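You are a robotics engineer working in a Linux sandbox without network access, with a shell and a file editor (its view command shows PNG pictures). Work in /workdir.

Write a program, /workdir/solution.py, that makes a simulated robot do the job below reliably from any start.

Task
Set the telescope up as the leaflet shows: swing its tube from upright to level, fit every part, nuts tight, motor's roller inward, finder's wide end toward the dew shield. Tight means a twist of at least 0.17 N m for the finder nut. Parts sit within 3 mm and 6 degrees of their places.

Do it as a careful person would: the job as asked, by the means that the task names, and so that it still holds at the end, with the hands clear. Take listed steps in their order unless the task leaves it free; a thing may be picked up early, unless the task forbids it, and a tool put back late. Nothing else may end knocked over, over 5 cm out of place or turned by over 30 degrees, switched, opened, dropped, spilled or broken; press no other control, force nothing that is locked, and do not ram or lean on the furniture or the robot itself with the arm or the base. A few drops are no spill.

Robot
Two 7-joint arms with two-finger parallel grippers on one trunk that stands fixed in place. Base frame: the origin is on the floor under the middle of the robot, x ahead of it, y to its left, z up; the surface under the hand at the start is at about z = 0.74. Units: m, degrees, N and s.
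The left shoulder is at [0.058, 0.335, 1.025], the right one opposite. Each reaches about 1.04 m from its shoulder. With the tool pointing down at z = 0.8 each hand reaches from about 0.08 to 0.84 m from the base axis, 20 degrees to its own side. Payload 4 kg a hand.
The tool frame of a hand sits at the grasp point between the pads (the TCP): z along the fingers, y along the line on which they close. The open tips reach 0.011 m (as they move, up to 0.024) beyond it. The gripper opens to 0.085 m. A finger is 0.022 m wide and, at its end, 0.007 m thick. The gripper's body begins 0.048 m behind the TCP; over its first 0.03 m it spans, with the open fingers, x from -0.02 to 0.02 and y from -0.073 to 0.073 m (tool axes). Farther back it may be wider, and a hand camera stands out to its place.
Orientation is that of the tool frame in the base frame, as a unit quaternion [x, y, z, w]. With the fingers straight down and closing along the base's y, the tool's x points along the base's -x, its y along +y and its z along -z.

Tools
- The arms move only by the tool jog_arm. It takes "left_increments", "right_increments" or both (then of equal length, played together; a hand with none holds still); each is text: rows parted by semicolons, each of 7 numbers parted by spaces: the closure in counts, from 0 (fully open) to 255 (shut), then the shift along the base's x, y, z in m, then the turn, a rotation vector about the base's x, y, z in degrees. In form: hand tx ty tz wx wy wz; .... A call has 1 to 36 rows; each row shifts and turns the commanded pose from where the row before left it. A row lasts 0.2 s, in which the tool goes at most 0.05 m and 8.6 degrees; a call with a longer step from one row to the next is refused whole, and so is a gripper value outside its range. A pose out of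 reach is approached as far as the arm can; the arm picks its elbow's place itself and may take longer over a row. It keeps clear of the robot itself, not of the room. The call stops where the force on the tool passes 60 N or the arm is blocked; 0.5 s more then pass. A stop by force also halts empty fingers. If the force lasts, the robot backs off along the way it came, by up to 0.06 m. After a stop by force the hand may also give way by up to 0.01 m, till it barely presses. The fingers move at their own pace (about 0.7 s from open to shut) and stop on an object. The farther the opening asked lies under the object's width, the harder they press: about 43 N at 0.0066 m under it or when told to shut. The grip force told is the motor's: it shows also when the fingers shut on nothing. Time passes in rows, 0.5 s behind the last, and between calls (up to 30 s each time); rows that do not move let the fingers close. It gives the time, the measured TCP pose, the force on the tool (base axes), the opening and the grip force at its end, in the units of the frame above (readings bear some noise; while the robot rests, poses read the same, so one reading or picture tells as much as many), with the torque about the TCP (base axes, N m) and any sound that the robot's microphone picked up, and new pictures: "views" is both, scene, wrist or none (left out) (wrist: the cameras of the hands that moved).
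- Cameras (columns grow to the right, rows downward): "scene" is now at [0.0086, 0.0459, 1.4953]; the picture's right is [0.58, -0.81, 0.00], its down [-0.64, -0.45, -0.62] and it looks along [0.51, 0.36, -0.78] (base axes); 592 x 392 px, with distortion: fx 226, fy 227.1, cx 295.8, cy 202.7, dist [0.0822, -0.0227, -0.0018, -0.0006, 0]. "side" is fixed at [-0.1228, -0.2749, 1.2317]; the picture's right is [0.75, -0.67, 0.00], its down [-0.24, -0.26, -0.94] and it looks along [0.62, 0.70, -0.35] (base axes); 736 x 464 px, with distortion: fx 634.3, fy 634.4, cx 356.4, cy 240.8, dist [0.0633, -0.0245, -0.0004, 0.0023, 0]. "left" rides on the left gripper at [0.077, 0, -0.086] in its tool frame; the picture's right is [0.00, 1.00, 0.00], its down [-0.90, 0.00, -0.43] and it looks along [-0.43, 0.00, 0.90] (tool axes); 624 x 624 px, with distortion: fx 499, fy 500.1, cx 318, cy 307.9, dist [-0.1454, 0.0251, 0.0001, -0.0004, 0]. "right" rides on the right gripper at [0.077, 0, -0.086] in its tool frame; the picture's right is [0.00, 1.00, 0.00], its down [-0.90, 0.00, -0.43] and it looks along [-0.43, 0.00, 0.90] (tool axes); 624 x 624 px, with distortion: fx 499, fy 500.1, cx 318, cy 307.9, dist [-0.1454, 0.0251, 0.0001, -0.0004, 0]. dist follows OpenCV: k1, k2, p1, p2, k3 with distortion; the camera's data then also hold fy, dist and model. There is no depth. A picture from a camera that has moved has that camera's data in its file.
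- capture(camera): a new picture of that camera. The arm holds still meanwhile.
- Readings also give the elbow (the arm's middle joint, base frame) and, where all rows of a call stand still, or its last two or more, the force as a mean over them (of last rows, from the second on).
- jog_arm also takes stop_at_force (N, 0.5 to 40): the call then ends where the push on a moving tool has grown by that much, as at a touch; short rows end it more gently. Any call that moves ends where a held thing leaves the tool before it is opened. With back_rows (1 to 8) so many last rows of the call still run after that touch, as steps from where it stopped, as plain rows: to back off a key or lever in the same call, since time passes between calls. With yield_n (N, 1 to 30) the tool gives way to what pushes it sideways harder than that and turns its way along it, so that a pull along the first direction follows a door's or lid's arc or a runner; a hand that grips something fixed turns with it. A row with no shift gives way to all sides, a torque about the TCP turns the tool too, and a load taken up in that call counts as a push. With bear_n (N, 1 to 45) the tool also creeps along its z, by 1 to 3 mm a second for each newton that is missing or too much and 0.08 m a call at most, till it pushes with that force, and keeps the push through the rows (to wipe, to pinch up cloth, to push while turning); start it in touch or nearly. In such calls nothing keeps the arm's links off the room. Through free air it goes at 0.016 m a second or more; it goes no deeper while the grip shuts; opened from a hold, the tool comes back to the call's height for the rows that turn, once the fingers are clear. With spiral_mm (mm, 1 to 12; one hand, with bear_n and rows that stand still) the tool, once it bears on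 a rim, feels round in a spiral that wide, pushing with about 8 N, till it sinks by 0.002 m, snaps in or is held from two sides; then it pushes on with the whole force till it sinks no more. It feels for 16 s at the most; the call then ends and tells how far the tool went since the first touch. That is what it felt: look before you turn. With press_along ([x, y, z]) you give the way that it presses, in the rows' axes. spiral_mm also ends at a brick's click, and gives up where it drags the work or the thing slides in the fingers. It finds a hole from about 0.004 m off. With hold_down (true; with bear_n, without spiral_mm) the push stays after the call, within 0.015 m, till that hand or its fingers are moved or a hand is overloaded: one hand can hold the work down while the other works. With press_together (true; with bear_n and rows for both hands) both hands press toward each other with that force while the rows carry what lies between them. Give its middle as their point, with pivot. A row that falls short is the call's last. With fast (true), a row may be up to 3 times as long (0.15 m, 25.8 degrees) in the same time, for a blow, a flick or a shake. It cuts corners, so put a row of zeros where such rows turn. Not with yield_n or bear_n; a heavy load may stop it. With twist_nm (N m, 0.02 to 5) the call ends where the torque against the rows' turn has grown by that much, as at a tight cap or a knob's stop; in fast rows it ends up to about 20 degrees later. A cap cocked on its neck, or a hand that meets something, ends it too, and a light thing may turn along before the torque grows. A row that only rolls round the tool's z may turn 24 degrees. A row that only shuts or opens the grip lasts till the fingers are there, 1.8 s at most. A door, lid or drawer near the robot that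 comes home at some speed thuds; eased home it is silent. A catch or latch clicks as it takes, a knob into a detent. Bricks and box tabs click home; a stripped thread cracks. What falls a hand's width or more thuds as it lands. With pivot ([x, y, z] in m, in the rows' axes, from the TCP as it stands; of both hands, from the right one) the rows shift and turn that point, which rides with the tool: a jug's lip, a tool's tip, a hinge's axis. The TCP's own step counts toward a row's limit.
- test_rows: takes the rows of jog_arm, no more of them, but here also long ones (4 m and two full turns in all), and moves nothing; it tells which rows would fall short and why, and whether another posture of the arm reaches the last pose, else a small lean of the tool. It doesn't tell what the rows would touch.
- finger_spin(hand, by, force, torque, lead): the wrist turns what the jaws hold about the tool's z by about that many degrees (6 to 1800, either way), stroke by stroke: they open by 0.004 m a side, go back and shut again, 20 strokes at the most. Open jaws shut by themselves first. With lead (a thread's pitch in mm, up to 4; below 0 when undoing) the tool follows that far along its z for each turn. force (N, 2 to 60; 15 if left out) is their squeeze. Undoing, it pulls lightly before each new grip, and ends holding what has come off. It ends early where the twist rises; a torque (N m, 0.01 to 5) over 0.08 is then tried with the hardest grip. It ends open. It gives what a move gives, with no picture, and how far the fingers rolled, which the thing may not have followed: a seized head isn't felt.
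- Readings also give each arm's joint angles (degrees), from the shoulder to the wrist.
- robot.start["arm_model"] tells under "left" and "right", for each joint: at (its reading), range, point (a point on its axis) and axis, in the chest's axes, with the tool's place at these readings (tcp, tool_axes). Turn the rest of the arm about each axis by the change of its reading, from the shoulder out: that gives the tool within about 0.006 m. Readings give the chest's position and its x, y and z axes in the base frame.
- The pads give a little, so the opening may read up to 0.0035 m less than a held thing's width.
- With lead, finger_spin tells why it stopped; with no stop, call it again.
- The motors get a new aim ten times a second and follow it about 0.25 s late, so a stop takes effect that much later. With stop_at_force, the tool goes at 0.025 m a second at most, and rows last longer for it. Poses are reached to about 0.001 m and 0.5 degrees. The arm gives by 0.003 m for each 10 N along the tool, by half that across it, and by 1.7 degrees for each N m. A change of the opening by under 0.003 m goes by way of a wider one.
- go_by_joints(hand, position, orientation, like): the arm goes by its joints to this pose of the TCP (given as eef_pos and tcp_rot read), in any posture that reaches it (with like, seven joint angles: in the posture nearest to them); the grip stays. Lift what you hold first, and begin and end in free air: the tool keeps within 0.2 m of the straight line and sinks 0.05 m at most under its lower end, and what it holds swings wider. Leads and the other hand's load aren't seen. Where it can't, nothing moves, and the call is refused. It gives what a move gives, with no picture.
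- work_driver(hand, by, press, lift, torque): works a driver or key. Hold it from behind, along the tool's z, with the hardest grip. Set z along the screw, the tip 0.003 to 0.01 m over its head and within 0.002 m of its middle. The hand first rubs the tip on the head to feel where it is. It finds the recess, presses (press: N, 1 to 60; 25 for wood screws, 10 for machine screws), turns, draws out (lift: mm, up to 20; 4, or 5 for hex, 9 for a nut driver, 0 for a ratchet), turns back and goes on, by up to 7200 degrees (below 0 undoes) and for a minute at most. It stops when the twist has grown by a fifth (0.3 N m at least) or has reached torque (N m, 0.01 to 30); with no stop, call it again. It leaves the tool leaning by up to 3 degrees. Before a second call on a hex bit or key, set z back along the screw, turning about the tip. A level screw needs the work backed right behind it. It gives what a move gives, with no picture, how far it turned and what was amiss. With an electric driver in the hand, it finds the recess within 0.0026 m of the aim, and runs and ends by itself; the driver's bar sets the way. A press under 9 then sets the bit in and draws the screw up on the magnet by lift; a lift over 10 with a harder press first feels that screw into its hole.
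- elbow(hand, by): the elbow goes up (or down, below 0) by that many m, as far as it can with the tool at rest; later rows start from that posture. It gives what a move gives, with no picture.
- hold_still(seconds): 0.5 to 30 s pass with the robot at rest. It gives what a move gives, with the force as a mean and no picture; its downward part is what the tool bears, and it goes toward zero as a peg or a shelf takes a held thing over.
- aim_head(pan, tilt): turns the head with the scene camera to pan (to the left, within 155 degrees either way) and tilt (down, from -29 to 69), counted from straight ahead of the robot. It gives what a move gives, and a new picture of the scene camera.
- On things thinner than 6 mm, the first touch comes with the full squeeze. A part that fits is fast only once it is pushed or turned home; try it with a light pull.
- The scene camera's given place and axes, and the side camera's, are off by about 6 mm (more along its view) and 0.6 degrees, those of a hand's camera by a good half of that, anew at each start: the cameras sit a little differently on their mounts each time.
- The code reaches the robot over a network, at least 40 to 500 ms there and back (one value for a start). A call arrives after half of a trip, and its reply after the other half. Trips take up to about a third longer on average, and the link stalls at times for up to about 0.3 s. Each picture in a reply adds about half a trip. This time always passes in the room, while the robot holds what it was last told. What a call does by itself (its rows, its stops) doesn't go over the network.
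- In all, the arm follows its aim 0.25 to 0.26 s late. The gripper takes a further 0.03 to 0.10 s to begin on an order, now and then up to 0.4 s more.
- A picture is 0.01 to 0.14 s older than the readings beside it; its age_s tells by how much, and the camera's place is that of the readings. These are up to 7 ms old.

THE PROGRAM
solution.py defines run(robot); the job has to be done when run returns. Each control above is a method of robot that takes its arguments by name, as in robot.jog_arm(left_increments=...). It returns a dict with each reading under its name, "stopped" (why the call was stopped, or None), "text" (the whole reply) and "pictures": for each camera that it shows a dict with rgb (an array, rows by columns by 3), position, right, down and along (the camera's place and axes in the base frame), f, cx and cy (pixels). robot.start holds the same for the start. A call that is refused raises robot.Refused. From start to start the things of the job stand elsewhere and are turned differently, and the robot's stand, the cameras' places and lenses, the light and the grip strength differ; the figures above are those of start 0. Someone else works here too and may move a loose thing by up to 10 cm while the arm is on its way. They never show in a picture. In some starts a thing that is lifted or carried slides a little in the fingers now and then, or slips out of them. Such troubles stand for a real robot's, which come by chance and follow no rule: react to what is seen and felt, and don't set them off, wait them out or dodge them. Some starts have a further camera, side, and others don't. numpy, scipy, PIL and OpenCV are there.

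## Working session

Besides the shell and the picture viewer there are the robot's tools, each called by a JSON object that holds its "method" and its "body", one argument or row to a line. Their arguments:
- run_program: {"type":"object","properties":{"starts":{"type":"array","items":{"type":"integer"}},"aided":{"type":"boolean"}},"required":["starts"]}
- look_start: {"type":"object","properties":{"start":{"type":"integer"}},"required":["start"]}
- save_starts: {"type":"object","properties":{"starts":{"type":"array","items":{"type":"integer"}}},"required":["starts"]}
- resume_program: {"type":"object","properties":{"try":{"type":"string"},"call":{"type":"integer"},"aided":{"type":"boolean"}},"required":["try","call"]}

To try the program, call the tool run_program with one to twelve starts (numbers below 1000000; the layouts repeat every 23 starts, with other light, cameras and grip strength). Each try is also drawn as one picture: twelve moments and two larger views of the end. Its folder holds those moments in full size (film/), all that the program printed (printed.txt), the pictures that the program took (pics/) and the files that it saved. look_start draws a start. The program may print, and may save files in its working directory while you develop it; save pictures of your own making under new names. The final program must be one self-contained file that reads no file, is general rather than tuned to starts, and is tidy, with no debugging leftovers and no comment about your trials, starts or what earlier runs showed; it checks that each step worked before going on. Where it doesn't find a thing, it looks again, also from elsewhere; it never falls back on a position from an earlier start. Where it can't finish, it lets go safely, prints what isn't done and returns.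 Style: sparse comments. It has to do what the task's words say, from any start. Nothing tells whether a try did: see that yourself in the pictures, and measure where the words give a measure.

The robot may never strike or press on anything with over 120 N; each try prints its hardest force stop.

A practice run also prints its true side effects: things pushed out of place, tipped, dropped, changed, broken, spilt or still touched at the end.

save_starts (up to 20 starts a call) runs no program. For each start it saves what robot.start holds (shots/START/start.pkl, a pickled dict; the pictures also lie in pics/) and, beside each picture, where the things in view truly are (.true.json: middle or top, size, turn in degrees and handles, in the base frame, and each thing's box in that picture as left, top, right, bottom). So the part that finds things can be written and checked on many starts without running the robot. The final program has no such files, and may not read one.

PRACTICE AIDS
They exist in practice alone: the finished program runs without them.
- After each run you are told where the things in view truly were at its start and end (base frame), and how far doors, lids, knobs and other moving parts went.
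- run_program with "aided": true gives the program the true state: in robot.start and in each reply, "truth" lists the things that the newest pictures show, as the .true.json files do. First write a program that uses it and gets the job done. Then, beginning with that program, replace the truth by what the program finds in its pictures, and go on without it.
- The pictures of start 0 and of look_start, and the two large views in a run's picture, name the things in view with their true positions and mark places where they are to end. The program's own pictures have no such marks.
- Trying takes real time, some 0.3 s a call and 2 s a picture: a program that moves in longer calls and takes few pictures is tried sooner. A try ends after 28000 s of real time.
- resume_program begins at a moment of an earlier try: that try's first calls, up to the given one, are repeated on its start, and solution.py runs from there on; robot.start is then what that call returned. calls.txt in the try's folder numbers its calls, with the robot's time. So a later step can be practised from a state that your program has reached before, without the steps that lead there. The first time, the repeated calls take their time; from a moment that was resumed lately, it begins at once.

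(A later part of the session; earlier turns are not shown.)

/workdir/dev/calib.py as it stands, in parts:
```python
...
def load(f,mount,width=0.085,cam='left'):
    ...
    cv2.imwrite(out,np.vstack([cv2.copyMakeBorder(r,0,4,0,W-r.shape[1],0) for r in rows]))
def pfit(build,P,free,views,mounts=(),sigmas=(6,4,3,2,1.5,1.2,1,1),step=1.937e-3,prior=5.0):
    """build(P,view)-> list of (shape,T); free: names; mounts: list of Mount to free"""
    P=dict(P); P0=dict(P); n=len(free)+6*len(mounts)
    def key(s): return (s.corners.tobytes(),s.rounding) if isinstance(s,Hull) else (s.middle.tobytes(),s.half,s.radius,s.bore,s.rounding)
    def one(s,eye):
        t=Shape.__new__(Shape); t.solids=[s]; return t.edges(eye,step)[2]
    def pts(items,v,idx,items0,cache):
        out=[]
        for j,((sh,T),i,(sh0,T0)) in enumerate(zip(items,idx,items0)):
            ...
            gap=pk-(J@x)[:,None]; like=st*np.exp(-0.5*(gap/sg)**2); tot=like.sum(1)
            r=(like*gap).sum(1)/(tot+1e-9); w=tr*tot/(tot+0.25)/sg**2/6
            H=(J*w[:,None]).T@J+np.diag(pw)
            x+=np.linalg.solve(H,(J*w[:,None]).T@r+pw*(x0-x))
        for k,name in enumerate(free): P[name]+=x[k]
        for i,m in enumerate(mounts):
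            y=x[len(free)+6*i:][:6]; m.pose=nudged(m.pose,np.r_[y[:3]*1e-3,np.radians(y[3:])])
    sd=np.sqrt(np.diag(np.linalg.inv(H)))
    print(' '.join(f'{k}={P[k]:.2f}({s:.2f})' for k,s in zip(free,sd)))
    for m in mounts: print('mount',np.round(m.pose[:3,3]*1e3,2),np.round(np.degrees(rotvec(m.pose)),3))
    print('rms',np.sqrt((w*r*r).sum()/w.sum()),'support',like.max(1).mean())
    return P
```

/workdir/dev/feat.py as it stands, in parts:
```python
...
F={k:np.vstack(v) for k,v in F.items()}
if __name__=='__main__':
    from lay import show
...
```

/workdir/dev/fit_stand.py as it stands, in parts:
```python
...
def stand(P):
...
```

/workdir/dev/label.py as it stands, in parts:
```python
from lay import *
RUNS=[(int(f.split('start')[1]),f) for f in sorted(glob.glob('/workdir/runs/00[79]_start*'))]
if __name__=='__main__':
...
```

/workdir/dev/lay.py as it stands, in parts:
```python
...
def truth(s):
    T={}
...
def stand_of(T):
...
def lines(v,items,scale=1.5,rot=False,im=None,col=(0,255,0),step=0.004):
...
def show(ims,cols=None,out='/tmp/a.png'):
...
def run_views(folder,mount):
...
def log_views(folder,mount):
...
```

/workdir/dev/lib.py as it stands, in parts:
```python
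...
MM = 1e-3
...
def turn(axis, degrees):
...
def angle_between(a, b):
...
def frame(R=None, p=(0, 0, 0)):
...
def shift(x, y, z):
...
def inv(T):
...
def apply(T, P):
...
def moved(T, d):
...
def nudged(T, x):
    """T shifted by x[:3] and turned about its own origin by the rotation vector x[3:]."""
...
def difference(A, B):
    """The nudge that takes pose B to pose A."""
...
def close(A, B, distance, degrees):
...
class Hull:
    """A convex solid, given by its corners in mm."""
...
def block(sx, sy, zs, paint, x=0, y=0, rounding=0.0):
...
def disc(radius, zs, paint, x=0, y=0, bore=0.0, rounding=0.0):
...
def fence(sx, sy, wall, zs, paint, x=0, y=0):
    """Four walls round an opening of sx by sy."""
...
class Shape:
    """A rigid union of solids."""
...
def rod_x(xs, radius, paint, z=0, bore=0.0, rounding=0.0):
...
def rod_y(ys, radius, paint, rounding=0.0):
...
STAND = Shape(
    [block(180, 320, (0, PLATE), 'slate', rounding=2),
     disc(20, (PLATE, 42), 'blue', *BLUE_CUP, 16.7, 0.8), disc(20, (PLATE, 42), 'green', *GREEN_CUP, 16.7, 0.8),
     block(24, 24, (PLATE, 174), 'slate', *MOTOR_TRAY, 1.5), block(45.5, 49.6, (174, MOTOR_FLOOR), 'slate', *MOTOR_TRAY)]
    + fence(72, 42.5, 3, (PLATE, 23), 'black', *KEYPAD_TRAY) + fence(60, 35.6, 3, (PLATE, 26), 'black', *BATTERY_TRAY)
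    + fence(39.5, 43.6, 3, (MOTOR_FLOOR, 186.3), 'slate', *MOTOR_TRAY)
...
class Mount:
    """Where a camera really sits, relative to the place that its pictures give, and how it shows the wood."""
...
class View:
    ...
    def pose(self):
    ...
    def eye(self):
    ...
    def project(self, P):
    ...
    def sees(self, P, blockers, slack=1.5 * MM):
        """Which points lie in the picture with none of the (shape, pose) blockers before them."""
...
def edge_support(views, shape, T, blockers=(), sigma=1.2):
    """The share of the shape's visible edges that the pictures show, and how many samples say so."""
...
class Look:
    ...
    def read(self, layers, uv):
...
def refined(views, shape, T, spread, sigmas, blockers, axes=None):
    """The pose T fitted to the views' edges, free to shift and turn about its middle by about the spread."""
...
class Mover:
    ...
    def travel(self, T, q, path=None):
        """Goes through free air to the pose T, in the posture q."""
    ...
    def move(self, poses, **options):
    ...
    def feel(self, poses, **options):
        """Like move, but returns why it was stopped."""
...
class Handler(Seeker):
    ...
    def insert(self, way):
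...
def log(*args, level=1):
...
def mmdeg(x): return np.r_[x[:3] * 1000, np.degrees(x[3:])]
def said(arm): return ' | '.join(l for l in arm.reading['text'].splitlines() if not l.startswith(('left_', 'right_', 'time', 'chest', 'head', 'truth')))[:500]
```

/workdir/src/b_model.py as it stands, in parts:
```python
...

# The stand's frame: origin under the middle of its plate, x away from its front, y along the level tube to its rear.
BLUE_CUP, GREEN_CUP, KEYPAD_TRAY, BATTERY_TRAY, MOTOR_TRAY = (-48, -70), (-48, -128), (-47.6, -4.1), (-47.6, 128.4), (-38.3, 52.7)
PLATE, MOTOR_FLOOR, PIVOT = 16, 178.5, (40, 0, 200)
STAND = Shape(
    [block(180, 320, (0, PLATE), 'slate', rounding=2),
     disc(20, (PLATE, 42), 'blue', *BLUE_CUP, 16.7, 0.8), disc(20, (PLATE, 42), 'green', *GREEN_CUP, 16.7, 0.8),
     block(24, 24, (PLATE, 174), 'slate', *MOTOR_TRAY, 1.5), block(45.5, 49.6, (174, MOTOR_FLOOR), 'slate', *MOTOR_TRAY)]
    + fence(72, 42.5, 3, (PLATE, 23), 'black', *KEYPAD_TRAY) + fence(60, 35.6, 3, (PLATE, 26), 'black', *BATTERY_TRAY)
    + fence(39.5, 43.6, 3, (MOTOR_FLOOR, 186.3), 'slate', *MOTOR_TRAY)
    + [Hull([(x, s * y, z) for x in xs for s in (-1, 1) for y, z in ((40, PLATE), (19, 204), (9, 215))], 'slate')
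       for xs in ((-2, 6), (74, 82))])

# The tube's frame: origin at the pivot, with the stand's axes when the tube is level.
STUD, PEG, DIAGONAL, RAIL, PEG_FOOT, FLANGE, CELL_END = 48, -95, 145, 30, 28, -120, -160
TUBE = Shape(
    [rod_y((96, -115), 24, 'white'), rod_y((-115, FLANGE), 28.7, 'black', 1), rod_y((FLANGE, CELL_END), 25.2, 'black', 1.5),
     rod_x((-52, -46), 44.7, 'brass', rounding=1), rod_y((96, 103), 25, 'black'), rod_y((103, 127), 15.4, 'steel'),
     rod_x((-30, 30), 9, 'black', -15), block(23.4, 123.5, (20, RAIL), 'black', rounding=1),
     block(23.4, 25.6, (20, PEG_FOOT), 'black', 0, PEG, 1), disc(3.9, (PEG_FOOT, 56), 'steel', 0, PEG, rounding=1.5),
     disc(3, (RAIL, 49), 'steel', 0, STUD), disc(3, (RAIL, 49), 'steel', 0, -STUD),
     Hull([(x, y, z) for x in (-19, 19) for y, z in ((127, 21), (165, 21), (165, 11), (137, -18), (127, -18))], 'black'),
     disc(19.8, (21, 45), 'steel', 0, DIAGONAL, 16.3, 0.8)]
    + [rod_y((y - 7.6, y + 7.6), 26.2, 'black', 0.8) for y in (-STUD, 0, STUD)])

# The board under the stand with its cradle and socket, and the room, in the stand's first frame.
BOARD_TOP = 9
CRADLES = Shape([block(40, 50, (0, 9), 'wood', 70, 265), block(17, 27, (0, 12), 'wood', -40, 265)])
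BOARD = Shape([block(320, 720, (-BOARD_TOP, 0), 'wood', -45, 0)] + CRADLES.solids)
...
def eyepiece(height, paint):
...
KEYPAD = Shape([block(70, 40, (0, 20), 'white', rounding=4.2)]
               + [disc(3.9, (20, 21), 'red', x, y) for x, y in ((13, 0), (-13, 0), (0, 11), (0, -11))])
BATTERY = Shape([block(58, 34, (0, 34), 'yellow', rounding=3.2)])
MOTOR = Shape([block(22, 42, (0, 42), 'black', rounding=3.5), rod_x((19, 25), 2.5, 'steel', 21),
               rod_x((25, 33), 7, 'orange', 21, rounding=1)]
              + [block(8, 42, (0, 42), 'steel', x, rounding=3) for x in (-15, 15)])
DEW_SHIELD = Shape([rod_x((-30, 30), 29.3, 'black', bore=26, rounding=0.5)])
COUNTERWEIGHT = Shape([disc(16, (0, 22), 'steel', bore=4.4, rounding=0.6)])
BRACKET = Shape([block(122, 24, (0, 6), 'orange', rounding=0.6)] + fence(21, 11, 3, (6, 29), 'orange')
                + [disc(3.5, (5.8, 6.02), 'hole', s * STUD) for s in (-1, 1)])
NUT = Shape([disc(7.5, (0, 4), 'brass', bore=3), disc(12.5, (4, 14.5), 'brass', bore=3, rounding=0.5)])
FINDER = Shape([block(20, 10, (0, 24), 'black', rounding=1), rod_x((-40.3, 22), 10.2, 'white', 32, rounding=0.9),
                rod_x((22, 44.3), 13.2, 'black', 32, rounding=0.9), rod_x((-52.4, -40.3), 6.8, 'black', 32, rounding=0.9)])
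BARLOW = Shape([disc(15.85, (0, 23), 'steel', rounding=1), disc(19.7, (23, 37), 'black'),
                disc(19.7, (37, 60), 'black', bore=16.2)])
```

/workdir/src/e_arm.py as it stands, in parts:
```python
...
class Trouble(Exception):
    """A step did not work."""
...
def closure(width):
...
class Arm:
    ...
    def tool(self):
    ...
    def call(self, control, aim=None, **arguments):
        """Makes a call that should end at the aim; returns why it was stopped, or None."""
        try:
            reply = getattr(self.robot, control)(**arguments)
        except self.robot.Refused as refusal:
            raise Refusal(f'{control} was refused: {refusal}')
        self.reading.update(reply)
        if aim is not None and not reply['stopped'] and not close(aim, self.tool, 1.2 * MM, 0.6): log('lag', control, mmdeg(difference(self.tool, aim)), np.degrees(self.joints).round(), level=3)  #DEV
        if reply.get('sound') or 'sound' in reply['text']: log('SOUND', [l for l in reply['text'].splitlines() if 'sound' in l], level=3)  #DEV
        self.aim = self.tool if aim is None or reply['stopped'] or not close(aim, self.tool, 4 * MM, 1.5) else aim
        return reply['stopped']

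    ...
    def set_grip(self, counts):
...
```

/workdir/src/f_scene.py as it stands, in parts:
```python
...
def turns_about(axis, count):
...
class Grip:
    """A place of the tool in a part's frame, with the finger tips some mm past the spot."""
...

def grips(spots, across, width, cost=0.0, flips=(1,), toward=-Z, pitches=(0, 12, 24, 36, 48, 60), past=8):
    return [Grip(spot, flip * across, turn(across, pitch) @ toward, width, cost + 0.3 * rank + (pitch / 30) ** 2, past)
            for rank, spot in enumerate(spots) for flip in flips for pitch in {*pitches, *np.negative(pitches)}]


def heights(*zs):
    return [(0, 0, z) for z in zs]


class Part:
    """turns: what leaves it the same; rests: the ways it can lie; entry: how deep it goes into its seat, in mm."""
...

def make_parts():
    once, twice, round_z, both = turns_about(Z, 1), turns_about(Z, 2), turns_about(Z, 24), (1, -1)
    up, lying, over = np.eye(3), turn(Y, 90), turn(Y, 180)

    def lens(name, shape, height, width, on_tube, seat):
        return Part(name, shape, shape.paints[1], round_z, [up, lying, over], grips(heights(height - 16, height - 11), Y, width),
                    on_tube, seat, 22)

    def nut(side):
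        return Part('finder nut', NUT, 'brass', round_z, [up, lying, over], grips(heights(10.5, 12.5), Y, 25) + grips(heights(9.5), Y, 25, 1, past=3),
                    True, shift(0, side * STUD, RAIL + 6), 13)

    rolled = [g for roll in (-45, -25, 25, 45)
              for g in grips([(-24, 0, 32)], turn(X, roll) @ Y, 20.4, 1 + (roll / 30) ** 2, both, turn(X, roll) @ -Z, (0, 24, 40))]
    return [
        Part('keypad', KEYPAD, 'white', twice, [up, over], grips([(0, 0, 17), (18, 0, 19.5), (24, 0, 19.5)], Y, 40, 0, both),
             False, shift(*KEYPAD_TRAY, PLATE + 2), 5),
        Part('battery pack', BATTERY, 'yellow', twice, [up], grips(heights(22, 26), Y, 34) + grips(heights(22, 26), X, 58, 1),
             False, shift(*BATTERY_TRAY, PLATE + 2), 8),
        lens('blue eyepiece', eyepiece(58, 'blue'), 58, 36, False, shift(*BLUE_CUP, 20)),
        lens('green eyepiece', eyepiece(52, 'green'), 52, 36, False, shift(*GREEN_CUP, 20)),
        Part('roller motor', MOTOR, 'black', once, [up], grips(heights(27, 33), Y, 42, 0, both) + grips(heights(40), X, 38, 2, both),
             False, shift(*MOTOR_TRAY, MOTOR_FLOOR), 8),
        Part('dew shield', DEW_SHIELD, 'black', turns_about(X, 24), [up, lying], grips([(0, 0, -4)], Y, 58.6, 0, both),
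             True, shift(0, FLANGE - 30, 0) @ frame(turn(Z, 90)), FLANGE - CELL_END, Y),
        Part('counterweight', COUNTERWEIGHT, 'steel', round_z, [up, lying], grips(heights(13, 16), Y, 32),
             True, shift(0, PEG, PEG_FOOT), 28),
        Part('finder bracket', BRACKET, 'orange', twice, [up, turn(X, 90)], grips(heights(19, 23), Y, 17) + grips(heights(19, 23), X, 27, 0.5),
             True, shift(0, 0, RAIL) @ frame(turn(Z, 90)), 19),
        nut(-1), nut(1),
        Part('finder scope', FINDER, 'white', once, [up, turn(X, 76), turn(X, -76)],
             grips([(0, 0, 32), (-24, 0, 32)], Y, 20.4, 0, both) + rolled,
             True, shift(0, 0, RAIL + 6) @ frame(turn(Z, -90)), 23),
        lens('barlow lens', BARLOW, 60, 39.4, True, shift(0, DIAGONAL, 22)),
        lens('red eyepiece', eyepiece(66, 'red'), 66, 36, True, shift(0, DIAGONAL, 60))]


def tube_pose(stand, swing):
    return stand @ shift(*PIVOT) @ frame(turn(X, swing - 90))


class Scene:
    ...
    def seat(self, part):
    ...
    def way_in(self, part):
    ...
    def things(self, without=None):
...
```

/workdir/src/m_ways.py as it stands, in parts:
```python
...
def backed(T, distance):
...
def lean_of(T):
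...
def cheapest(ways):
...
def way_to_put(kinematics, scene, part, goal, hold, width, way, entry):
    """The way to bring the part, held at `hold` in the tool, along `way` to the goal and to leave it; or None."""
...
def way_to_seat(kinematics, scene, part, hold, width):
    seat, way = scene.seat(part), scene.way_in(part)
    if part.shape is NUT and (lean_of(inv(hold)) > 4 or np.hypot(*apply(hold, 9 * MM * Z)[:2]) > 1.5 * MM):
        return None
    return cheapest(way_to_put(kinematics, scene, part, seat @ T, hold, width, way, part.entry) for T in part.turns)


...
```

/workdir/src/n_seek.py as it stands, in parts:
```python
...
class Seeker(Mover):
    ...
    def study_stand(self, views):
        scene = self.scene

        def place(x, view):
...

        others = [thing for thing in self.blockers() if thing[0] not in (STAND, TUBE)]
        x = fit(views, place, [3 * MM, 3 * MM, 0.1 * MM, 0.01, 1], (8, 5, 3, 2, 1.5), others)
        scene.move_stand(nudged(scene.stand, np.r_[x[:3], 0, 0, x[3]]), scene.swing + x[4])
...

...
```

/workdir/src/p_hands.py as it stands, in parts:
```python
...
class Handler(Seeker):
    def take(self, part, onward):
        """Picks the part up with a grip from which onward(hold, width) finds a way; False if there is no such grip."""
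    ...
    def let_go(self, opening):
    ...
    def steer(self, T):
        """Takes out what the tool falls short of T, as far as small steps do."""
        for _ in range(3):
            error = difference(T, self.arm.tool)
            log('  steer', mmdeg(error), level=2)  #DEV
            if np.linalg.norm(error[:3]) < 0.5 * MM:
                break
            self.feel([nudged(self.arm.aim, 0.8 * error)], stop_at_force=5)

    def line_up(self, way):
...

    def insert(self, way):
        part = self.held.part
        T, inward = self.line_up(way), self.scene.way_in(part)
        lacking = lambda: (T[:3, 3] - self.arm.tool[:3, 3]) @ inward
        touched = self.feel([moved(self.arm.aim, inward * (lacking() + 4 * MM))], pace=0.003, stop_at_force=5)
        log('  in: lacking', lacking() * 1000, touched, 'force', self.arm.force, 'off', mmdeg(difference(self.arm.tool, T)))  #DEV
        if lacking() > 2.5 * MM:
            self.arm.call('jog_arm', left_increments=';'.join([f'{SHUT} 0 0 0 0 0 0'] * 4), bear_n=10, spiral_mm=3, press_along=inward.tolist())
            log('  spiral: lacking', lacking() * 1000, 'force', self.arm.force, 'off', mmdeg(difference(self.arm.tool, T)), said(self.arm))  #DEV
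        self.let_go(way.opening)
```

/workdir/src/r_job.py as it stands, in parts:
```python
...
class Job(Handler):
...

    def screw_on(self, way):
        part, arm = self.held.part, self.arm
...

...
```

View /tmp/a.png

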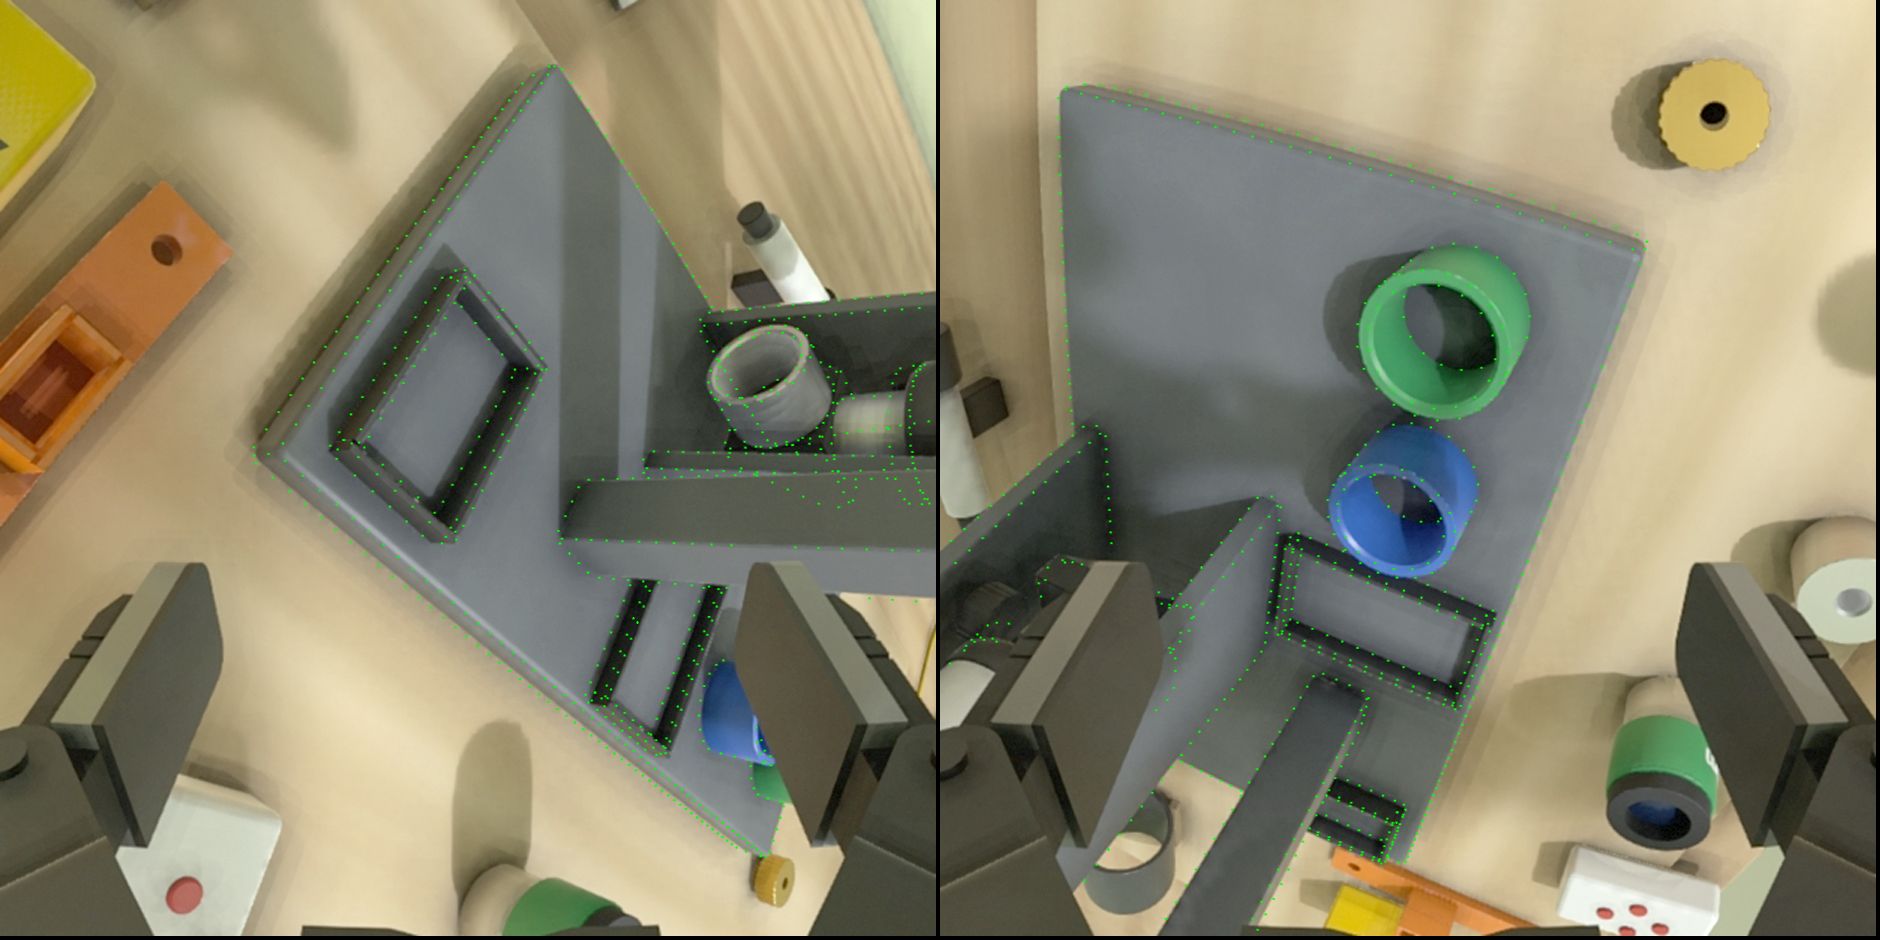

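```bash
cd /workdir/dev && cat > bundle.py <<'E'
from lay import *
src=open('calib.py').read(); exec(src[src.index('def pfit'):].replace("    for m in mounts: print('mount'","    for m in mounts[-3:]: print('mount'").replace("f'{k}={P[k]:.2f}({s:.2f})'","f'{k}={P[k]:.2f}'+(f'({s:.1f})' if s>0.15 else '')"))
P=dict(z0=1,z1=16,hx=90,hy=160,pr=2,cx=-48,by=-70,gy=-128,ct=42,cr=20,cb=16.7,kx=-47.6,ky=-4.1,ksx=72,ksy=42.5,kt=23,tx=-47.6,ty=128.4,tsx=60,tsy=35.6,tt=26,
 mx=-38.3,my=52.7,mw=24,mr=1.5,m0=174,msx=39.5,msy=43.6,mt=186.3,f0=-2,f1=6,f2=74,f3=82,fb=40,fw=19,ft=215,
 px=40,pz=200,tr=24,fl0=-115,fl1=-122,flr=28.7,ce=-159,cer=25.2,w0=-52,w1=-46,wr=44.7,re0=96,re1=103,rr=25,dr=15.4,rw=23.4,rl=123.5,rt=30,pw=23.4,pl=25.6,pf=28,py=-95,pgr=3.9,pt=56,
 sy=48,sr=3,st=49,dy=145,d0=21,dt=45,dor=19.8,db=16.3,ringr=26.2,ringw=7.6,ox=0,oy=0,oyaw=0)
def shapes(p):
    S=Shape([block(2*p.hx,2*p.hy,(p.z0,p.z1),'slate',rounding=p.pr),disc(p.cr,(p.z1,p.ct),'blue',p.cx,p.by,p.cb,.8),disc(p.cr,(p.z1,p.ct),'green',p.cx,p.gy,p.cb,.8),
      block(p.mw,p.mw,(p.z1,p.m0),'slate',p.mx,p.my,p.mr),block(p.msx+6,p.msy+6,(p.m0,179),'slate',p.mx,p.my)]
      +fence(p.ksx,p.ksy,3,(p.z1,p.kt),'black',p.kx,p.ky)+fence(p.tsx,p.tsy,3,(p.z1,p.tt),'black',p.tx,p.ty)+fence(p.msx,p.msy,3,(179,p.mt),'slate',p.mx,p.my)
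      +[Hull([(x,s*y,z) for x in xs for s in (-1,1) for y,z in ((p.fb,p.z1),(p.fw,204),(9,p.ft))],'slate') for xs in ((p.f0,p.f1),(p.f2,p.f3))])
    T=Shape([rod_y((p.re0,p.fl0),p.tr,'white'),rod_y((p.fl0,p.fl1),p.flr,'black',1),rod_y((p.fl1,p.ce),p.cer,'black',1.5),rod_x((p.w0,p.w1),p.wr,'brass',rounding=1),rod_y((p.re0,p.re1),p.rr,'black'),rod_y((p.re1,127),p.dr,'steel'),
     rod_x((-30,30),9,'black',-15),block(p.rw,p.rl,(20,p.rt),'black',rounding=1),block(p.pw,p.pl,(20,p.pf),'black',0,p.py,1),disc(p.pgr,(p.pf,p.pt),'steel',0,p.py,rounding=1.5),
     disc(p.sr,(p.rt,p.st),'steel',0,p.sy),disc(p.sr,(p.rt,p.st),'steel',0,-p.sy),
     Hull([(x,y,z) for x in (-19,19) for y,z in ((127,21),(165,21),(165,11),(137,-18),(127,-18))],'black'),disc(p.dor,(p.d0,p.dt),'steel',0,p.dy,p.db,.8)]+[rod_y((y-p.ringw,y+p.ringw),p.ringr,'black',.8) for y in (-48,0,48)])
    return S,T
def build(P):
    p=type('p',(),P); S,T=shapes(p)
    def f(v):
        G=v.stand@frame(turn(Z,p.oyaw*v.moved),np.array([p.ox,p.oy,0])*MM*v.moved)
        return [(S,G),(T,G@shift(p.px,0,p.pz)@frame(turn(X,v.swing-90)))]
    return f
if __name__=='__main__':
  cal=pickle.load(open('cal.pkl','rb')); views=[]; mounts=[]
  for s in (1,3,8,9,14,17):
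    m=Mount(); m.pose=cal[s][0]; mounts.append(m)
    for v in run_views(f'/workdir/runs/009_start{s}',m)[2:]:
        v.stand,v.swing,v.moved=stand_of(truth(s)),0,0
        if v.sees(apply(v.stand,STAND.points),[]).mean()>0.5: views.append(v)
  for f,x,sel,sw,mv in (('010_start16',[.9,-.2,-8.1,2.1,-2.9,6],[1,2,3,4,5,9,10,11,15,16,17,21,22,26,27,28],22,99),('011_start39',[.3,4.1,.3,.5,.2,3],range(1,8),99,99),
        ('012_start39',[-.1,4.7,.9,1.4,0,1.6],[1,2,3,4,5,6,7,11,12,13,17,18,19,23,24,25,29,30,31,32,33,37,38,39,43,44,45,49,50,51,55,56,57,61,62],33,45)):
    m=Mount(); m.pose=nudged(np.eye(4),np.array(x)*MM); mounts.append(m); V=log_views('/workdir/runs/'+f,m)
    for i in sel:
        v=V[i]; v.stand,v.swing,v.moved=stand_of(truth(16)),90*(i>=sw),float(i>=mv); views.append(v)
  print(len(views))
  P=pfit(build,P,['z0','z1','ct','pz','mt','ox','oy','oyaw'],views,mounts,sigmas=(5,3),prior=2)
  P=pfit(build,P,list(P),views,mounts,sigmas=(3,2,1.5,1.2),prior=1.5)
  pickle.dump((P,[m.pose for m in mounts]),open('bundle.pkl','wb'))
E
time timeout 570 python3 bundle.py
```

```text
94
z0=3.73(0.2) z1=17.46 ct=41.72 pz=200.09 mt=186.54 ox=0.25 oy=-0.72 oyaw=0.06
mount [ 0.61 -0.4  -7.42] [ 0.063 -0.125  0.375]
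mount [0.29 4.4  2.26] [ 0.066 -0.072  0.056]
mount [0.05 3.64 2.39] [-0.061 -0.042  0.026]
rms 1.1201669243273378 support 0.691726836465929
z0=3.97 z1=17.12 hx=89.88 hy=159.71 pr=1.05 cx=-48.21 by=-70.09 gy=-128.09 ct=42.28 cr=19.98 cb=16.31 kx=-47.89 ky=-5.03 ksx=71.53 ksy=42.72 kt=24.35 tx=-47.20 ty=130.18 tsx=58.39 tsy=38.25 tt=26.08 mx=-38.25 my=52.67 mw=23.36 mr=0.94(0.3) m0=174.66 msx=39.46 msy=43.17 mt=186.58 f0=-1.83 f1=5.77 f2=74.08 f3=81.51 fb=39.83 fw=19.08 ft=216.30(0.2) px=39.88 pz=200.28 tr=24.14 fl0=-117.61 fl1=-123.55 flr=28.65 ce=-158.04 cer=25.34 w0=-52.14 w1=-45.46 wr=44.70(1.5) re0=96.78 re1=98.44(0.2) rr=21.47(0.3) dr=15.38 rw=23.82 rl=123.56 rt=30.24 pw=23.67(0.2) pl=25.70(0.2) pf=27.76 py=-94.96 pgr=3.99 pt=55.70(0.2) sy=47.98 sr=2.97 st=48.26 dy=144.82 d0=19.87(0.2) dt=45.23 dor=19.54 db=16.65 ringr=26.65 ringw=7.10 ox=0.33 oy=-0.45 oyaw=0.13
mount [ 0.65 -0.08 -7.67] [ 0.11  -0.14   0.358]
mount [0.5  4.47 1.94] [ 0.09  -0.104  0.078]
mount [-0.08  3.97  2.07] [-0.002 -0.018  0.043]
rms 0.7540933408340003 support 0.5752239003597709
real	1m53.413s
user	1m45.750s
sys	0m7.229s
```

```bash
cd /workdir/dev && cat > /tmp/t.py <<'E'
import sys; sys.path.insert(0,'/workdir/dev')
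import os; os.chdir('/workdir/dev')
from bundle import *
P,ms=pickle.load(open('bundle.pkl','rb')); p=type('p',(),P); S,T=shapes(p); G=stand_of(truth(16))
def crop(f,mi,i,c,r,sw=0,size=460):
    m=Mount(); m.pose=ms[mi]; v=log_views('/workdir/runs/'+f,m)[i]
    u=v.project(apply(G,np.array(c)*MM)); h=r*MM/np.linalg.norm(apply(G,np.array(c)*MM)-v.eye)*500; sc=size/(2*h)
    x0,y0=np.clip(u-h,0,624-2*h); sub=v.rgb[int(y0):int(y0+2*h),int(x0):int(x0+2*h)]; hi=np.percentile(sub,70)*1.5
    v.rgb=(255*np.clip(v.rgb/hi,0,1)/1.2).astype('uint8'); out=[]
    for items in ([],[(S,G),(T,G@shift(p.px,0,p.pz)@frame(turn(X,sw-90)))]):
        im=lines(v,items,sc,step=0.003); out.append(im[int(y0*sc):int(y0*sc)+size,int(x0*sc):int(x0*sc)+size])
    return out
A=[crop('012_start39',-1,6,(-48,128,20),48),crop('012_start39',-1,17,(-48,135,20),40),crop('010_start16',-3,16,(-48,-5,20),48),crop('012_start39',-1,11,(-62,-5,20),36)]
show([a[0] for a in A]+[a[1] for a in A],4)
E
rm -f /tmp/a.png; python3 /tmp/t.py
```

```text
(no output)
```

View /tmp/a.png

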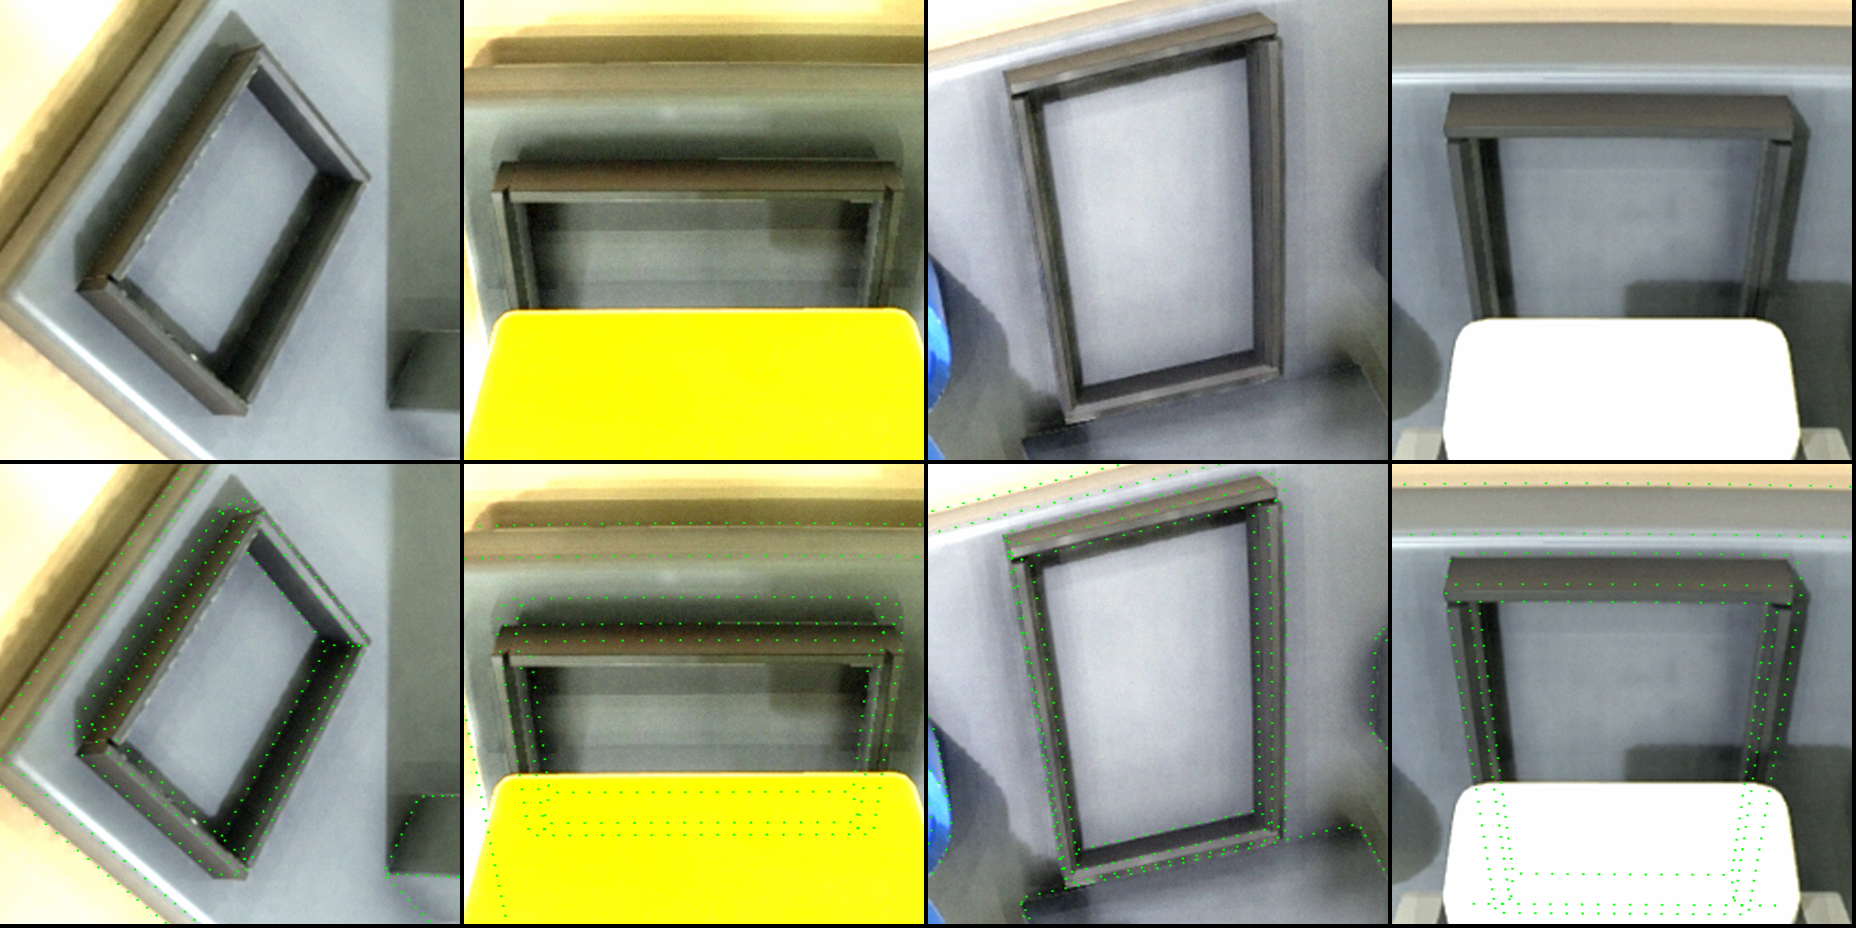

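```bash
cd /workdir/dev && python3 - <<'E'
s=open('bundle.py').read()
s=s.replace("  P=pfit(build,P,['z0','z1','ct','pz','mt','ox','oy','oyaw'],views,mounts,sigmas=(5,3),prior=2)\n","""  P,ms=pickle.load(open('bundle.pkl','rb'))
  for m,x in zip(mounts,ms): m.pose=x
  P.update(z0=4,z1=18,pr=2.5,hx=90,hy=160,kx=-48,ky=-5,ksx=71.6,ksy=41.6,kt=24,tx=-48,ty=128,tsx=59.6,tsy=35.6,tt=26,re0=96,re1=103,rr=25)
""").replace("sigmas=(3,2,1.5,1.2),prior=1.5","sigmas=(1.7,1.3,1.1),prior=.7").replace("open('bundle.pkl','wb')","open('bundle2.pkl','wb')")
open('bundle.py','w').write(s)
E
time timeout 570 python3 bundle.py
```

```text
94
z0=3.54 z1=17.63 hx=89.94 hy=159.76 pr=1.90 cx=-48.24 by=-70.09 gy=-128.08 ct=42.24 cr=20.02 cb=16.20 kx=-47.92 ky=-5.79 ksx=71.39 ksy=41.26 kt=24.40 tx=-47.16 ty=128.31 tsx=57.77 tsy=34.81 tt=26.72 mx=-38.27 my=52.66 mw=23.36 mr=0.96(0.2) m0=174.66 msx=39.45 msy=43.18 mt=186.58 f0=-1.85 f1=5.76 f2=74.08 f3=81.49 fb=39.78 fw=19.06 ft=216.26(0.2) px=39.86 pz=200.27 tr=24.14 fl0=-117.58 fl1=-123.60 flr=28.65 ce=-157.53 cer=25.40 w0=-52.13 w1=-45.46 wr=44.70(0.7) re0=96.76 re1=102.67 rr=22.94 dr=15.09 rw=23.83 rl=123.54 rt=30.25 pw=23.67 pl=25.74(0.2) pf=27.76 py=-94.94 pgr=4.00 pt=55.74(0.2) sy=47.98 sr=2.97 st=48.24 dy=144.81 d0=19.87(0.2) dt=45.24 dor=19.54 db=16.66 ringr=26.68 ringw=7.09 ox=0.34 oy=-0.45 oyaw=0.14
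mount [ 0.68 -0.03 -7.68] [ 0.112 -0.146  0.355]
mount [0.46 4.36 1.94] [ 0.063 -0.088  0.063]
mount [-0.1  4.   2.1] [-0.005 -0.014  0.035]
rms 0.7186575856596676 support 0.5670089201864018
real	1m12.561s
user	1m7.605s
sys	0m4.550s
```

```bash
cd /workdir
python3 - <<'E'
p='/workdir/src/b_model.py'; s=open(p).read()
old=s[s.index("# The stand's frame"):s.index("# The board under")]
new='''# The stand's frame: origin under the middle of its plate, x away from its front, y along the level tube to its rear.
BLUE_CUP, GREEN_CUP = (-48.2, -70.1), (-48.2, -128.1)
KEYPAD_TRAY, BATTERY_TRAY, MOTOR_TRAY = (-48, -5.7), (-48, 128.2), (-38.3, 52.7)
PLATE, MOTOR_FLOOR, PIVOT = 17.8, 179, (39.9, 0, 200.2)
STAND = Shape(
    [block(180, 319.6, (3.6, PLATE), 'slate', rounding=2),
     disc(20, (PLATE, 42.2), 'blue', *BLUE_CUP, 16.3, 0.8), disc(20, (PLATE, 42.2), 'green', *GREEN_CUP, 16.3, 0.8),
     block(23.4, 23.4, (PLATE, 174.7), 'slate', *MOTOR_TRAY, 1), block(45.4, 49.3, (174.7, MOTOR_FLOOR), 'slate', *MOTOR_TRAY)]
    + fence(71.4, 41.3, 3, (PLATE, 24.3), 'black', *KEYPAD_TRAY) + fence(59.3, 35.2, 3, (PLATE, 26.5), 'black', *BATTERY_TRAY)
    + fence(39.4, 43.3, 3, (MOTOR_FLOOR, 186.6), 'slate', *MOTOR_TRAY)
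    + [Hull([(x, s * y, z) for x in xs for s in (-1, 1) for y, z in ((39.8, PLATE), (19, 204), (9, 216))], 'slate')
       for xs in ((-1.8, 5.8), (74.1, 81.5))])

# The tube's frame: origin at the pivot, with the stand's axes when the tube is level.
STUD, PEG, DIAGONAL, RAIL, PEG_FOOT, FLANGE, CELL_END = 48, -95, 144.9, 30.2, 27.8, -123.6, -157.8
TUBE = Shape(
    [rod_y((96.8, -117.6), 24.1, 'white'), rod_y((-117.6, FLANGE), 28.7, 'black', 1),
     rod_y((FLANGE, CELL_END), 25.3, 'black', 1.5), rod_y((96.8, 102.7), 24.1, 'black', 1), rod_y((102.7, 127), 15.2, 'steel'),
     rod_x((-52.1, -45.5), 44.7, 'brass', rounding=1), rod_x((-30, 30), 9, 'black', -15),
     block(23.8, 123.6, (20, RAIL), 'black', rounding=1), block(23.8, 25.7, (20, PEG_FOOT), 'black', 0, PEG, 1),
     disc(4, (PEG_FOOT, 55.8), 'steel', 0, PEG, rounding=1.5),
     disc(3, (RAIL, 48.3), 'steel', 0, STUD), disc(3, (RAIL, 48.3), 'steel', 0, -STUD),
     Hull([(x, y, z) for x in (-19, 19) for y, z in ((127, 20), (165, 20), (165, 11), (137, -18), (127, -18))], 'black'),
     disc(19.6, (20, 45.2), 'steel', 0, DIAGONAL, 16.4, 0.8)]
    + [rod_y((y - 7.1, y + 7.1), 26.7, 'black', 0.8) for y in (-STUD, 0, STUD)])

'''
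s=s.replace(old,new); open(p,'w').write(s)
p='/workdir/src/f_scene.py'; s=open(p).read()
old=s[s.index("def grips("):s.index("def heights")]
new='''def grips(spots, across, width, cost=0.0, flips=(1,), toward=-Z, most=60, past=8):
    """Grips at the spots, the best first, pitched about the closing line by up to `most` degrees."""
    return [Grip(spot, flip * across, turn(across, pitch) @ toward, width, cost + 0.3 * rank + min((pitch / 30) ** 2, 4), past)
            for rank, spot in enumerate(spots) for flip in flips for pitch in range(-most, most + 1, 12)]


'''
s=s.replace(old,new)
old=s[s.index("def make_parts"):s.index("def tube_pose")]
new='''def make_parts():
    """The parts in the leaflet's order."""
    once, twice, round_z, both = turns_about(Z, 1), turns_about(Z, 2), turns_about(Z, 24), (1, -1)
    up, on_end, on_side, over = np.eye(3), turn(Y, 90), turn(X, 90), turn(X, 180)

    def lens(name, shape, height, width, on_tube, seat):
        holds = grips(heights(height - 16, height - 11), Y, width) + grips(heights(height - 26), Y, width, 1, most=180)
        return Part(name, shape, shape.paints[1], round_z, [up, on_end, over], holds, on_tube, seat, 22.5)

    def nut(side):
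        holds = grips(heights(10.5, 12.5), Y, 25) + grips(heights(9.3), Y, 25, 1, most=180, past=3)
        return Part('finder nut', NUT, 'brass', round_z, [up, on_end, over], holds, True, shift(0, side * STUD, RAIL + 6), 12.3)

    rolled = [grip for roll in (-45, -25, 25, 45)
              for grip in grips([(-24, 0, 32)], turn(X, roll) @ Y, 20.4, 1 + (roll / 30) ** 2, both, turn(X, roll) @ -Z, 36)]
    return [
        Part('keypad', KEYPAD, 'white', twice, [up, on_end, on_side, over],
             grips([(0, 0, 17), (18, 0, 19.5), (24, 0, 19.5)], Y, 40, 0, both)
             + grips([(22, 0, 10)], Y, 40, 2, both, most=180, past=1) + grips(heights(10), X, 70, 2, most=180, past=1),
             False, shift(*KEYPAD_TRAY, PLATE), 6.5),
        Part('battery pack', BATTERY, 'yellow', twice, [up, on_end, on_side, over],
             grips([(0, 0, 24), (14, 0, 24)], Y, 34, 0, both) + grips(heights(24), X, 58, 1)
             + grips(heights(17), X, 58, 2, most=180) + grips([(12, 0, 17)], Y, 34, 2, both, most=180),
             False, shift(*BATTERY_TRAY, PLATE), 8.7),
        lens('blue eyepiece', eyepiece(58, 'blue'), 58, 36, False, shift(*BLUE_CUP, 20)),
        lens('green eyepiece', eyepiece(52, 'green'), 52, 36, False, shift(*GREEN_CUP, 20)),
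        Part('roller motor', MOTOR, 'black', once, [up, turn(Y, -90)],
             grips(heights(27, 33), Y, 42, 0, both) + grips(heights(40), X, 38, 2, both, most=24),
             False, shift(*MOTOR_TRAY, MOTOR_FLOOR), 7.6),
        Part('dew shield', DEW_SHIELD, 'black', turns_about(X, 24), [up, on_end], grips([(0, 0, -4)], Y, 58.6, 0, both),
             True, shift(0, FLANGE - 30, 0) @ frame(turn(Z, 90)), FLANGE - CELL_END, Y),
        Part('counterweight', COUNTERWEIGHT, 'steel', round_z, [up, on_end], grips(heights(13, 16), Y, 32),
             True, shift(0, PEG, PEG_FOOT), 28),
        Part('finder bracket', BRACKET, 'orange', twice, [up, on_side, over],
             grips(heights(19, 23), Y, 17) + grips(heights(19, 23), X, 27, 0.5) + grips(heights(19), X, 27, 2, most=180, past=3),
             True, shift(0, 0, RAIL) @ frame(turn(Z, 90)), 18.1),
        nut(-1), nut(1),
        Part('finder scope', FINDER, 'white', once, [up, turn(X, 76), turn(X, -76)],
             grips([(0, 0, 32), (-24, 0, 32)], Y, 20.4, 0, both) + rolled,
             True, shift(0, 0, RAIL + 6) @ frame(turn(Z, -90)), 23),
        lens('barlow lens', BARLOW, 60, 39.4, True, shift(0, DIAGONAL, 22.2)),
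        lens('red eyepiece', eyepiece(66, 'red'), 66, 36, True, shift(0, DIAGONAL, 60.2))]


'''
s=s.replace(old,new); open(p,'w').write(s)
p='/workdir/src/m_ways.py'; s=open(p).read()
s=s.replace("""    if part.shape is NUT and (lean_of(inv(hold)) > 4 or np.hypot(*apply(hold, 9 * MM * Z)[:2]) > 1.5 * MM):
        return None
""","")
s+='''

def way_to_spin(kinematics, scene, nut):
    """The way to hold the nut on its stud with the tool's z along the stud."""
    hold = inv(Grip((0, 0, 13), Y, -Z, 25).pose)
    return cheapest(way_to_put(kinematics, scene, nut, scene.seat(nut) @ T, hold, 25 * MM, scene.way_in(nut), nut.entry)
                    for T in turns_about(Z, 4))
'''
open(p,'w').write(s)
p='/workdir/src/e_arm.py'; s=open(p).read()
s=s.replace("not close(aim, self.tool, 1.2 * MM, 0.6): log('lag'","not close(aim, self.tool, 2.5 * MM, 1.1): log('lag'"); open(p,'w').write(s)
p='/workdir/src/r_job.py'; s=open(p).read()
old=s[s.index("    def screw_on"):]
new='''    def tighten(self, nut):
        arm, scene = self.arm, self.scene
        way = way_to_spin(self.kinematics, scene, nut)
        arm.set_grip(closure(way.opening))
        self.travel(way.before, way.joints)
        height = (nut.pose[:3, 3] - scene.seat(nut)[:3, 3]) @ -scene.way_in(nut)
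        T = backed(way.pose, height)
        self.move([T], stop_at_force=5)
        self.steer(T)
        for _ in range(6):
            arm.call('finger_spin', hand='left', by=1800, lead=1.0, torque=0.24)
            log('  spin', mmdeg(difference(arm.tool, way.pose))[:3], 'torque', np.array(arm.reading['left_torque']) * 10, said(arm))  #DEV
            if 'stopped' in arm.reading['text']:
                break
        nut.pose = scene.seat(nut)
        self.let_go(way.opening)

    def fit_part(self, part):
        kinematics, scene = self.kinematics, self.scene
        to_seat = lambda hold, width: way_to_seat(kinematics, scene, part, hold, width)
        if not self.take(part, to_seat):
            raise Trouble('no grip')
        way = to_seat(self.held.pose, self.held.width + MM)
        if way is None:
            raise Trouble('no way')
        self.insert(way, 6.2 * MM * (part.shape is NUT))
        if part.shape is NUT:
            self.tighten(part)
        view = self.arm.view()
        part.pose = refined([view], part.shape, part.pose, [2 * MM] * 3 + [0.03] * 3, (8, 5, 3, 2, 1.5), scene.things(part))
        part.fitted = True
        self.study_stand([view])
        log(part.name, 'seated', (part.middle - apply(scene.seat(part), part.shape.middle)) * 1000, angle_between(part.pose[:3, 2], scene.seat(part)[:3, 2]), edge_support([view], part.shape, part.pose, scene.things(part), 2)[0], level=0)  #DEV
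'''
s=s.replace(old,new); open(p,'w').write(s)
p='/workdir/src/p_hands.py'; s=open(p).read()
s=s.replace("def insert(self, way):","def insert(self, way, short):").replace("(T[:3, 3] - self.arm.tool[:3, 3]) @ inward","(T[:3, 3] - self.arm.tool[:3, 3]) @ inward - short")
s=s.replace("pace=0.003, stop_at_force=5)","pace=0.003, stop_at_force=3.5)").replace("bear_n=10","bear_n=6").replace(", said(self.arm))",", said(self.arm)[60:])")
s=s.replace("""        for _ in range(3):
            error = difference(T, self.arm.tool)
            log('  steer', mmdeg(error), level=2)  #DEV
            if np.linalg.norm(error[:3]) < 0.5 * MM:
                break
            self.feel([nudged(self.arm.aim, 0.8 * error)], stop_at_force=5)
""","""        for _ in range(2):
            error = T[:3, 3] - self.arm.tool[:3, 3]
            log('  steer', error * 1000, level=2)  #DEV
            if np.linalg.norm(error) < 0.7 * MM:
                break
            self.feel([moved(self.arm.aim, 0.7 * error)], stop_at_force=5)
""")
open(p,'w').write(s)
p='/workdir/src/n_seek.py'; s=open(p).read()
s=s.replace("[3 * MM, 3 * MM, 0.1 * MM, 0.01, 1], (8, 5, 3, 2, 1.5), others)","[2 * MM, 2 * MM, 0.01 * MM, 0.005, 1], (4, 3, 2, 1.5), others)\n        x[4] *= abs(x[4]) > 1.5")
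open(p,'w').write(s)
E
python3 dev/build.py dev/run_aid.py; cat > dev/lg.sh <<'E'
#!/bin/bash
# usage: lg.sh folder pattern
grep -E "$2" /workdir/runs/$1/log.txt | sed 's/support //; s/  */ /g; s/; the commanded pose is now the measured one//' | cut -c1-${3:-260}
E
chmod +x dev/lg.sh
```

```text
(no output)
```

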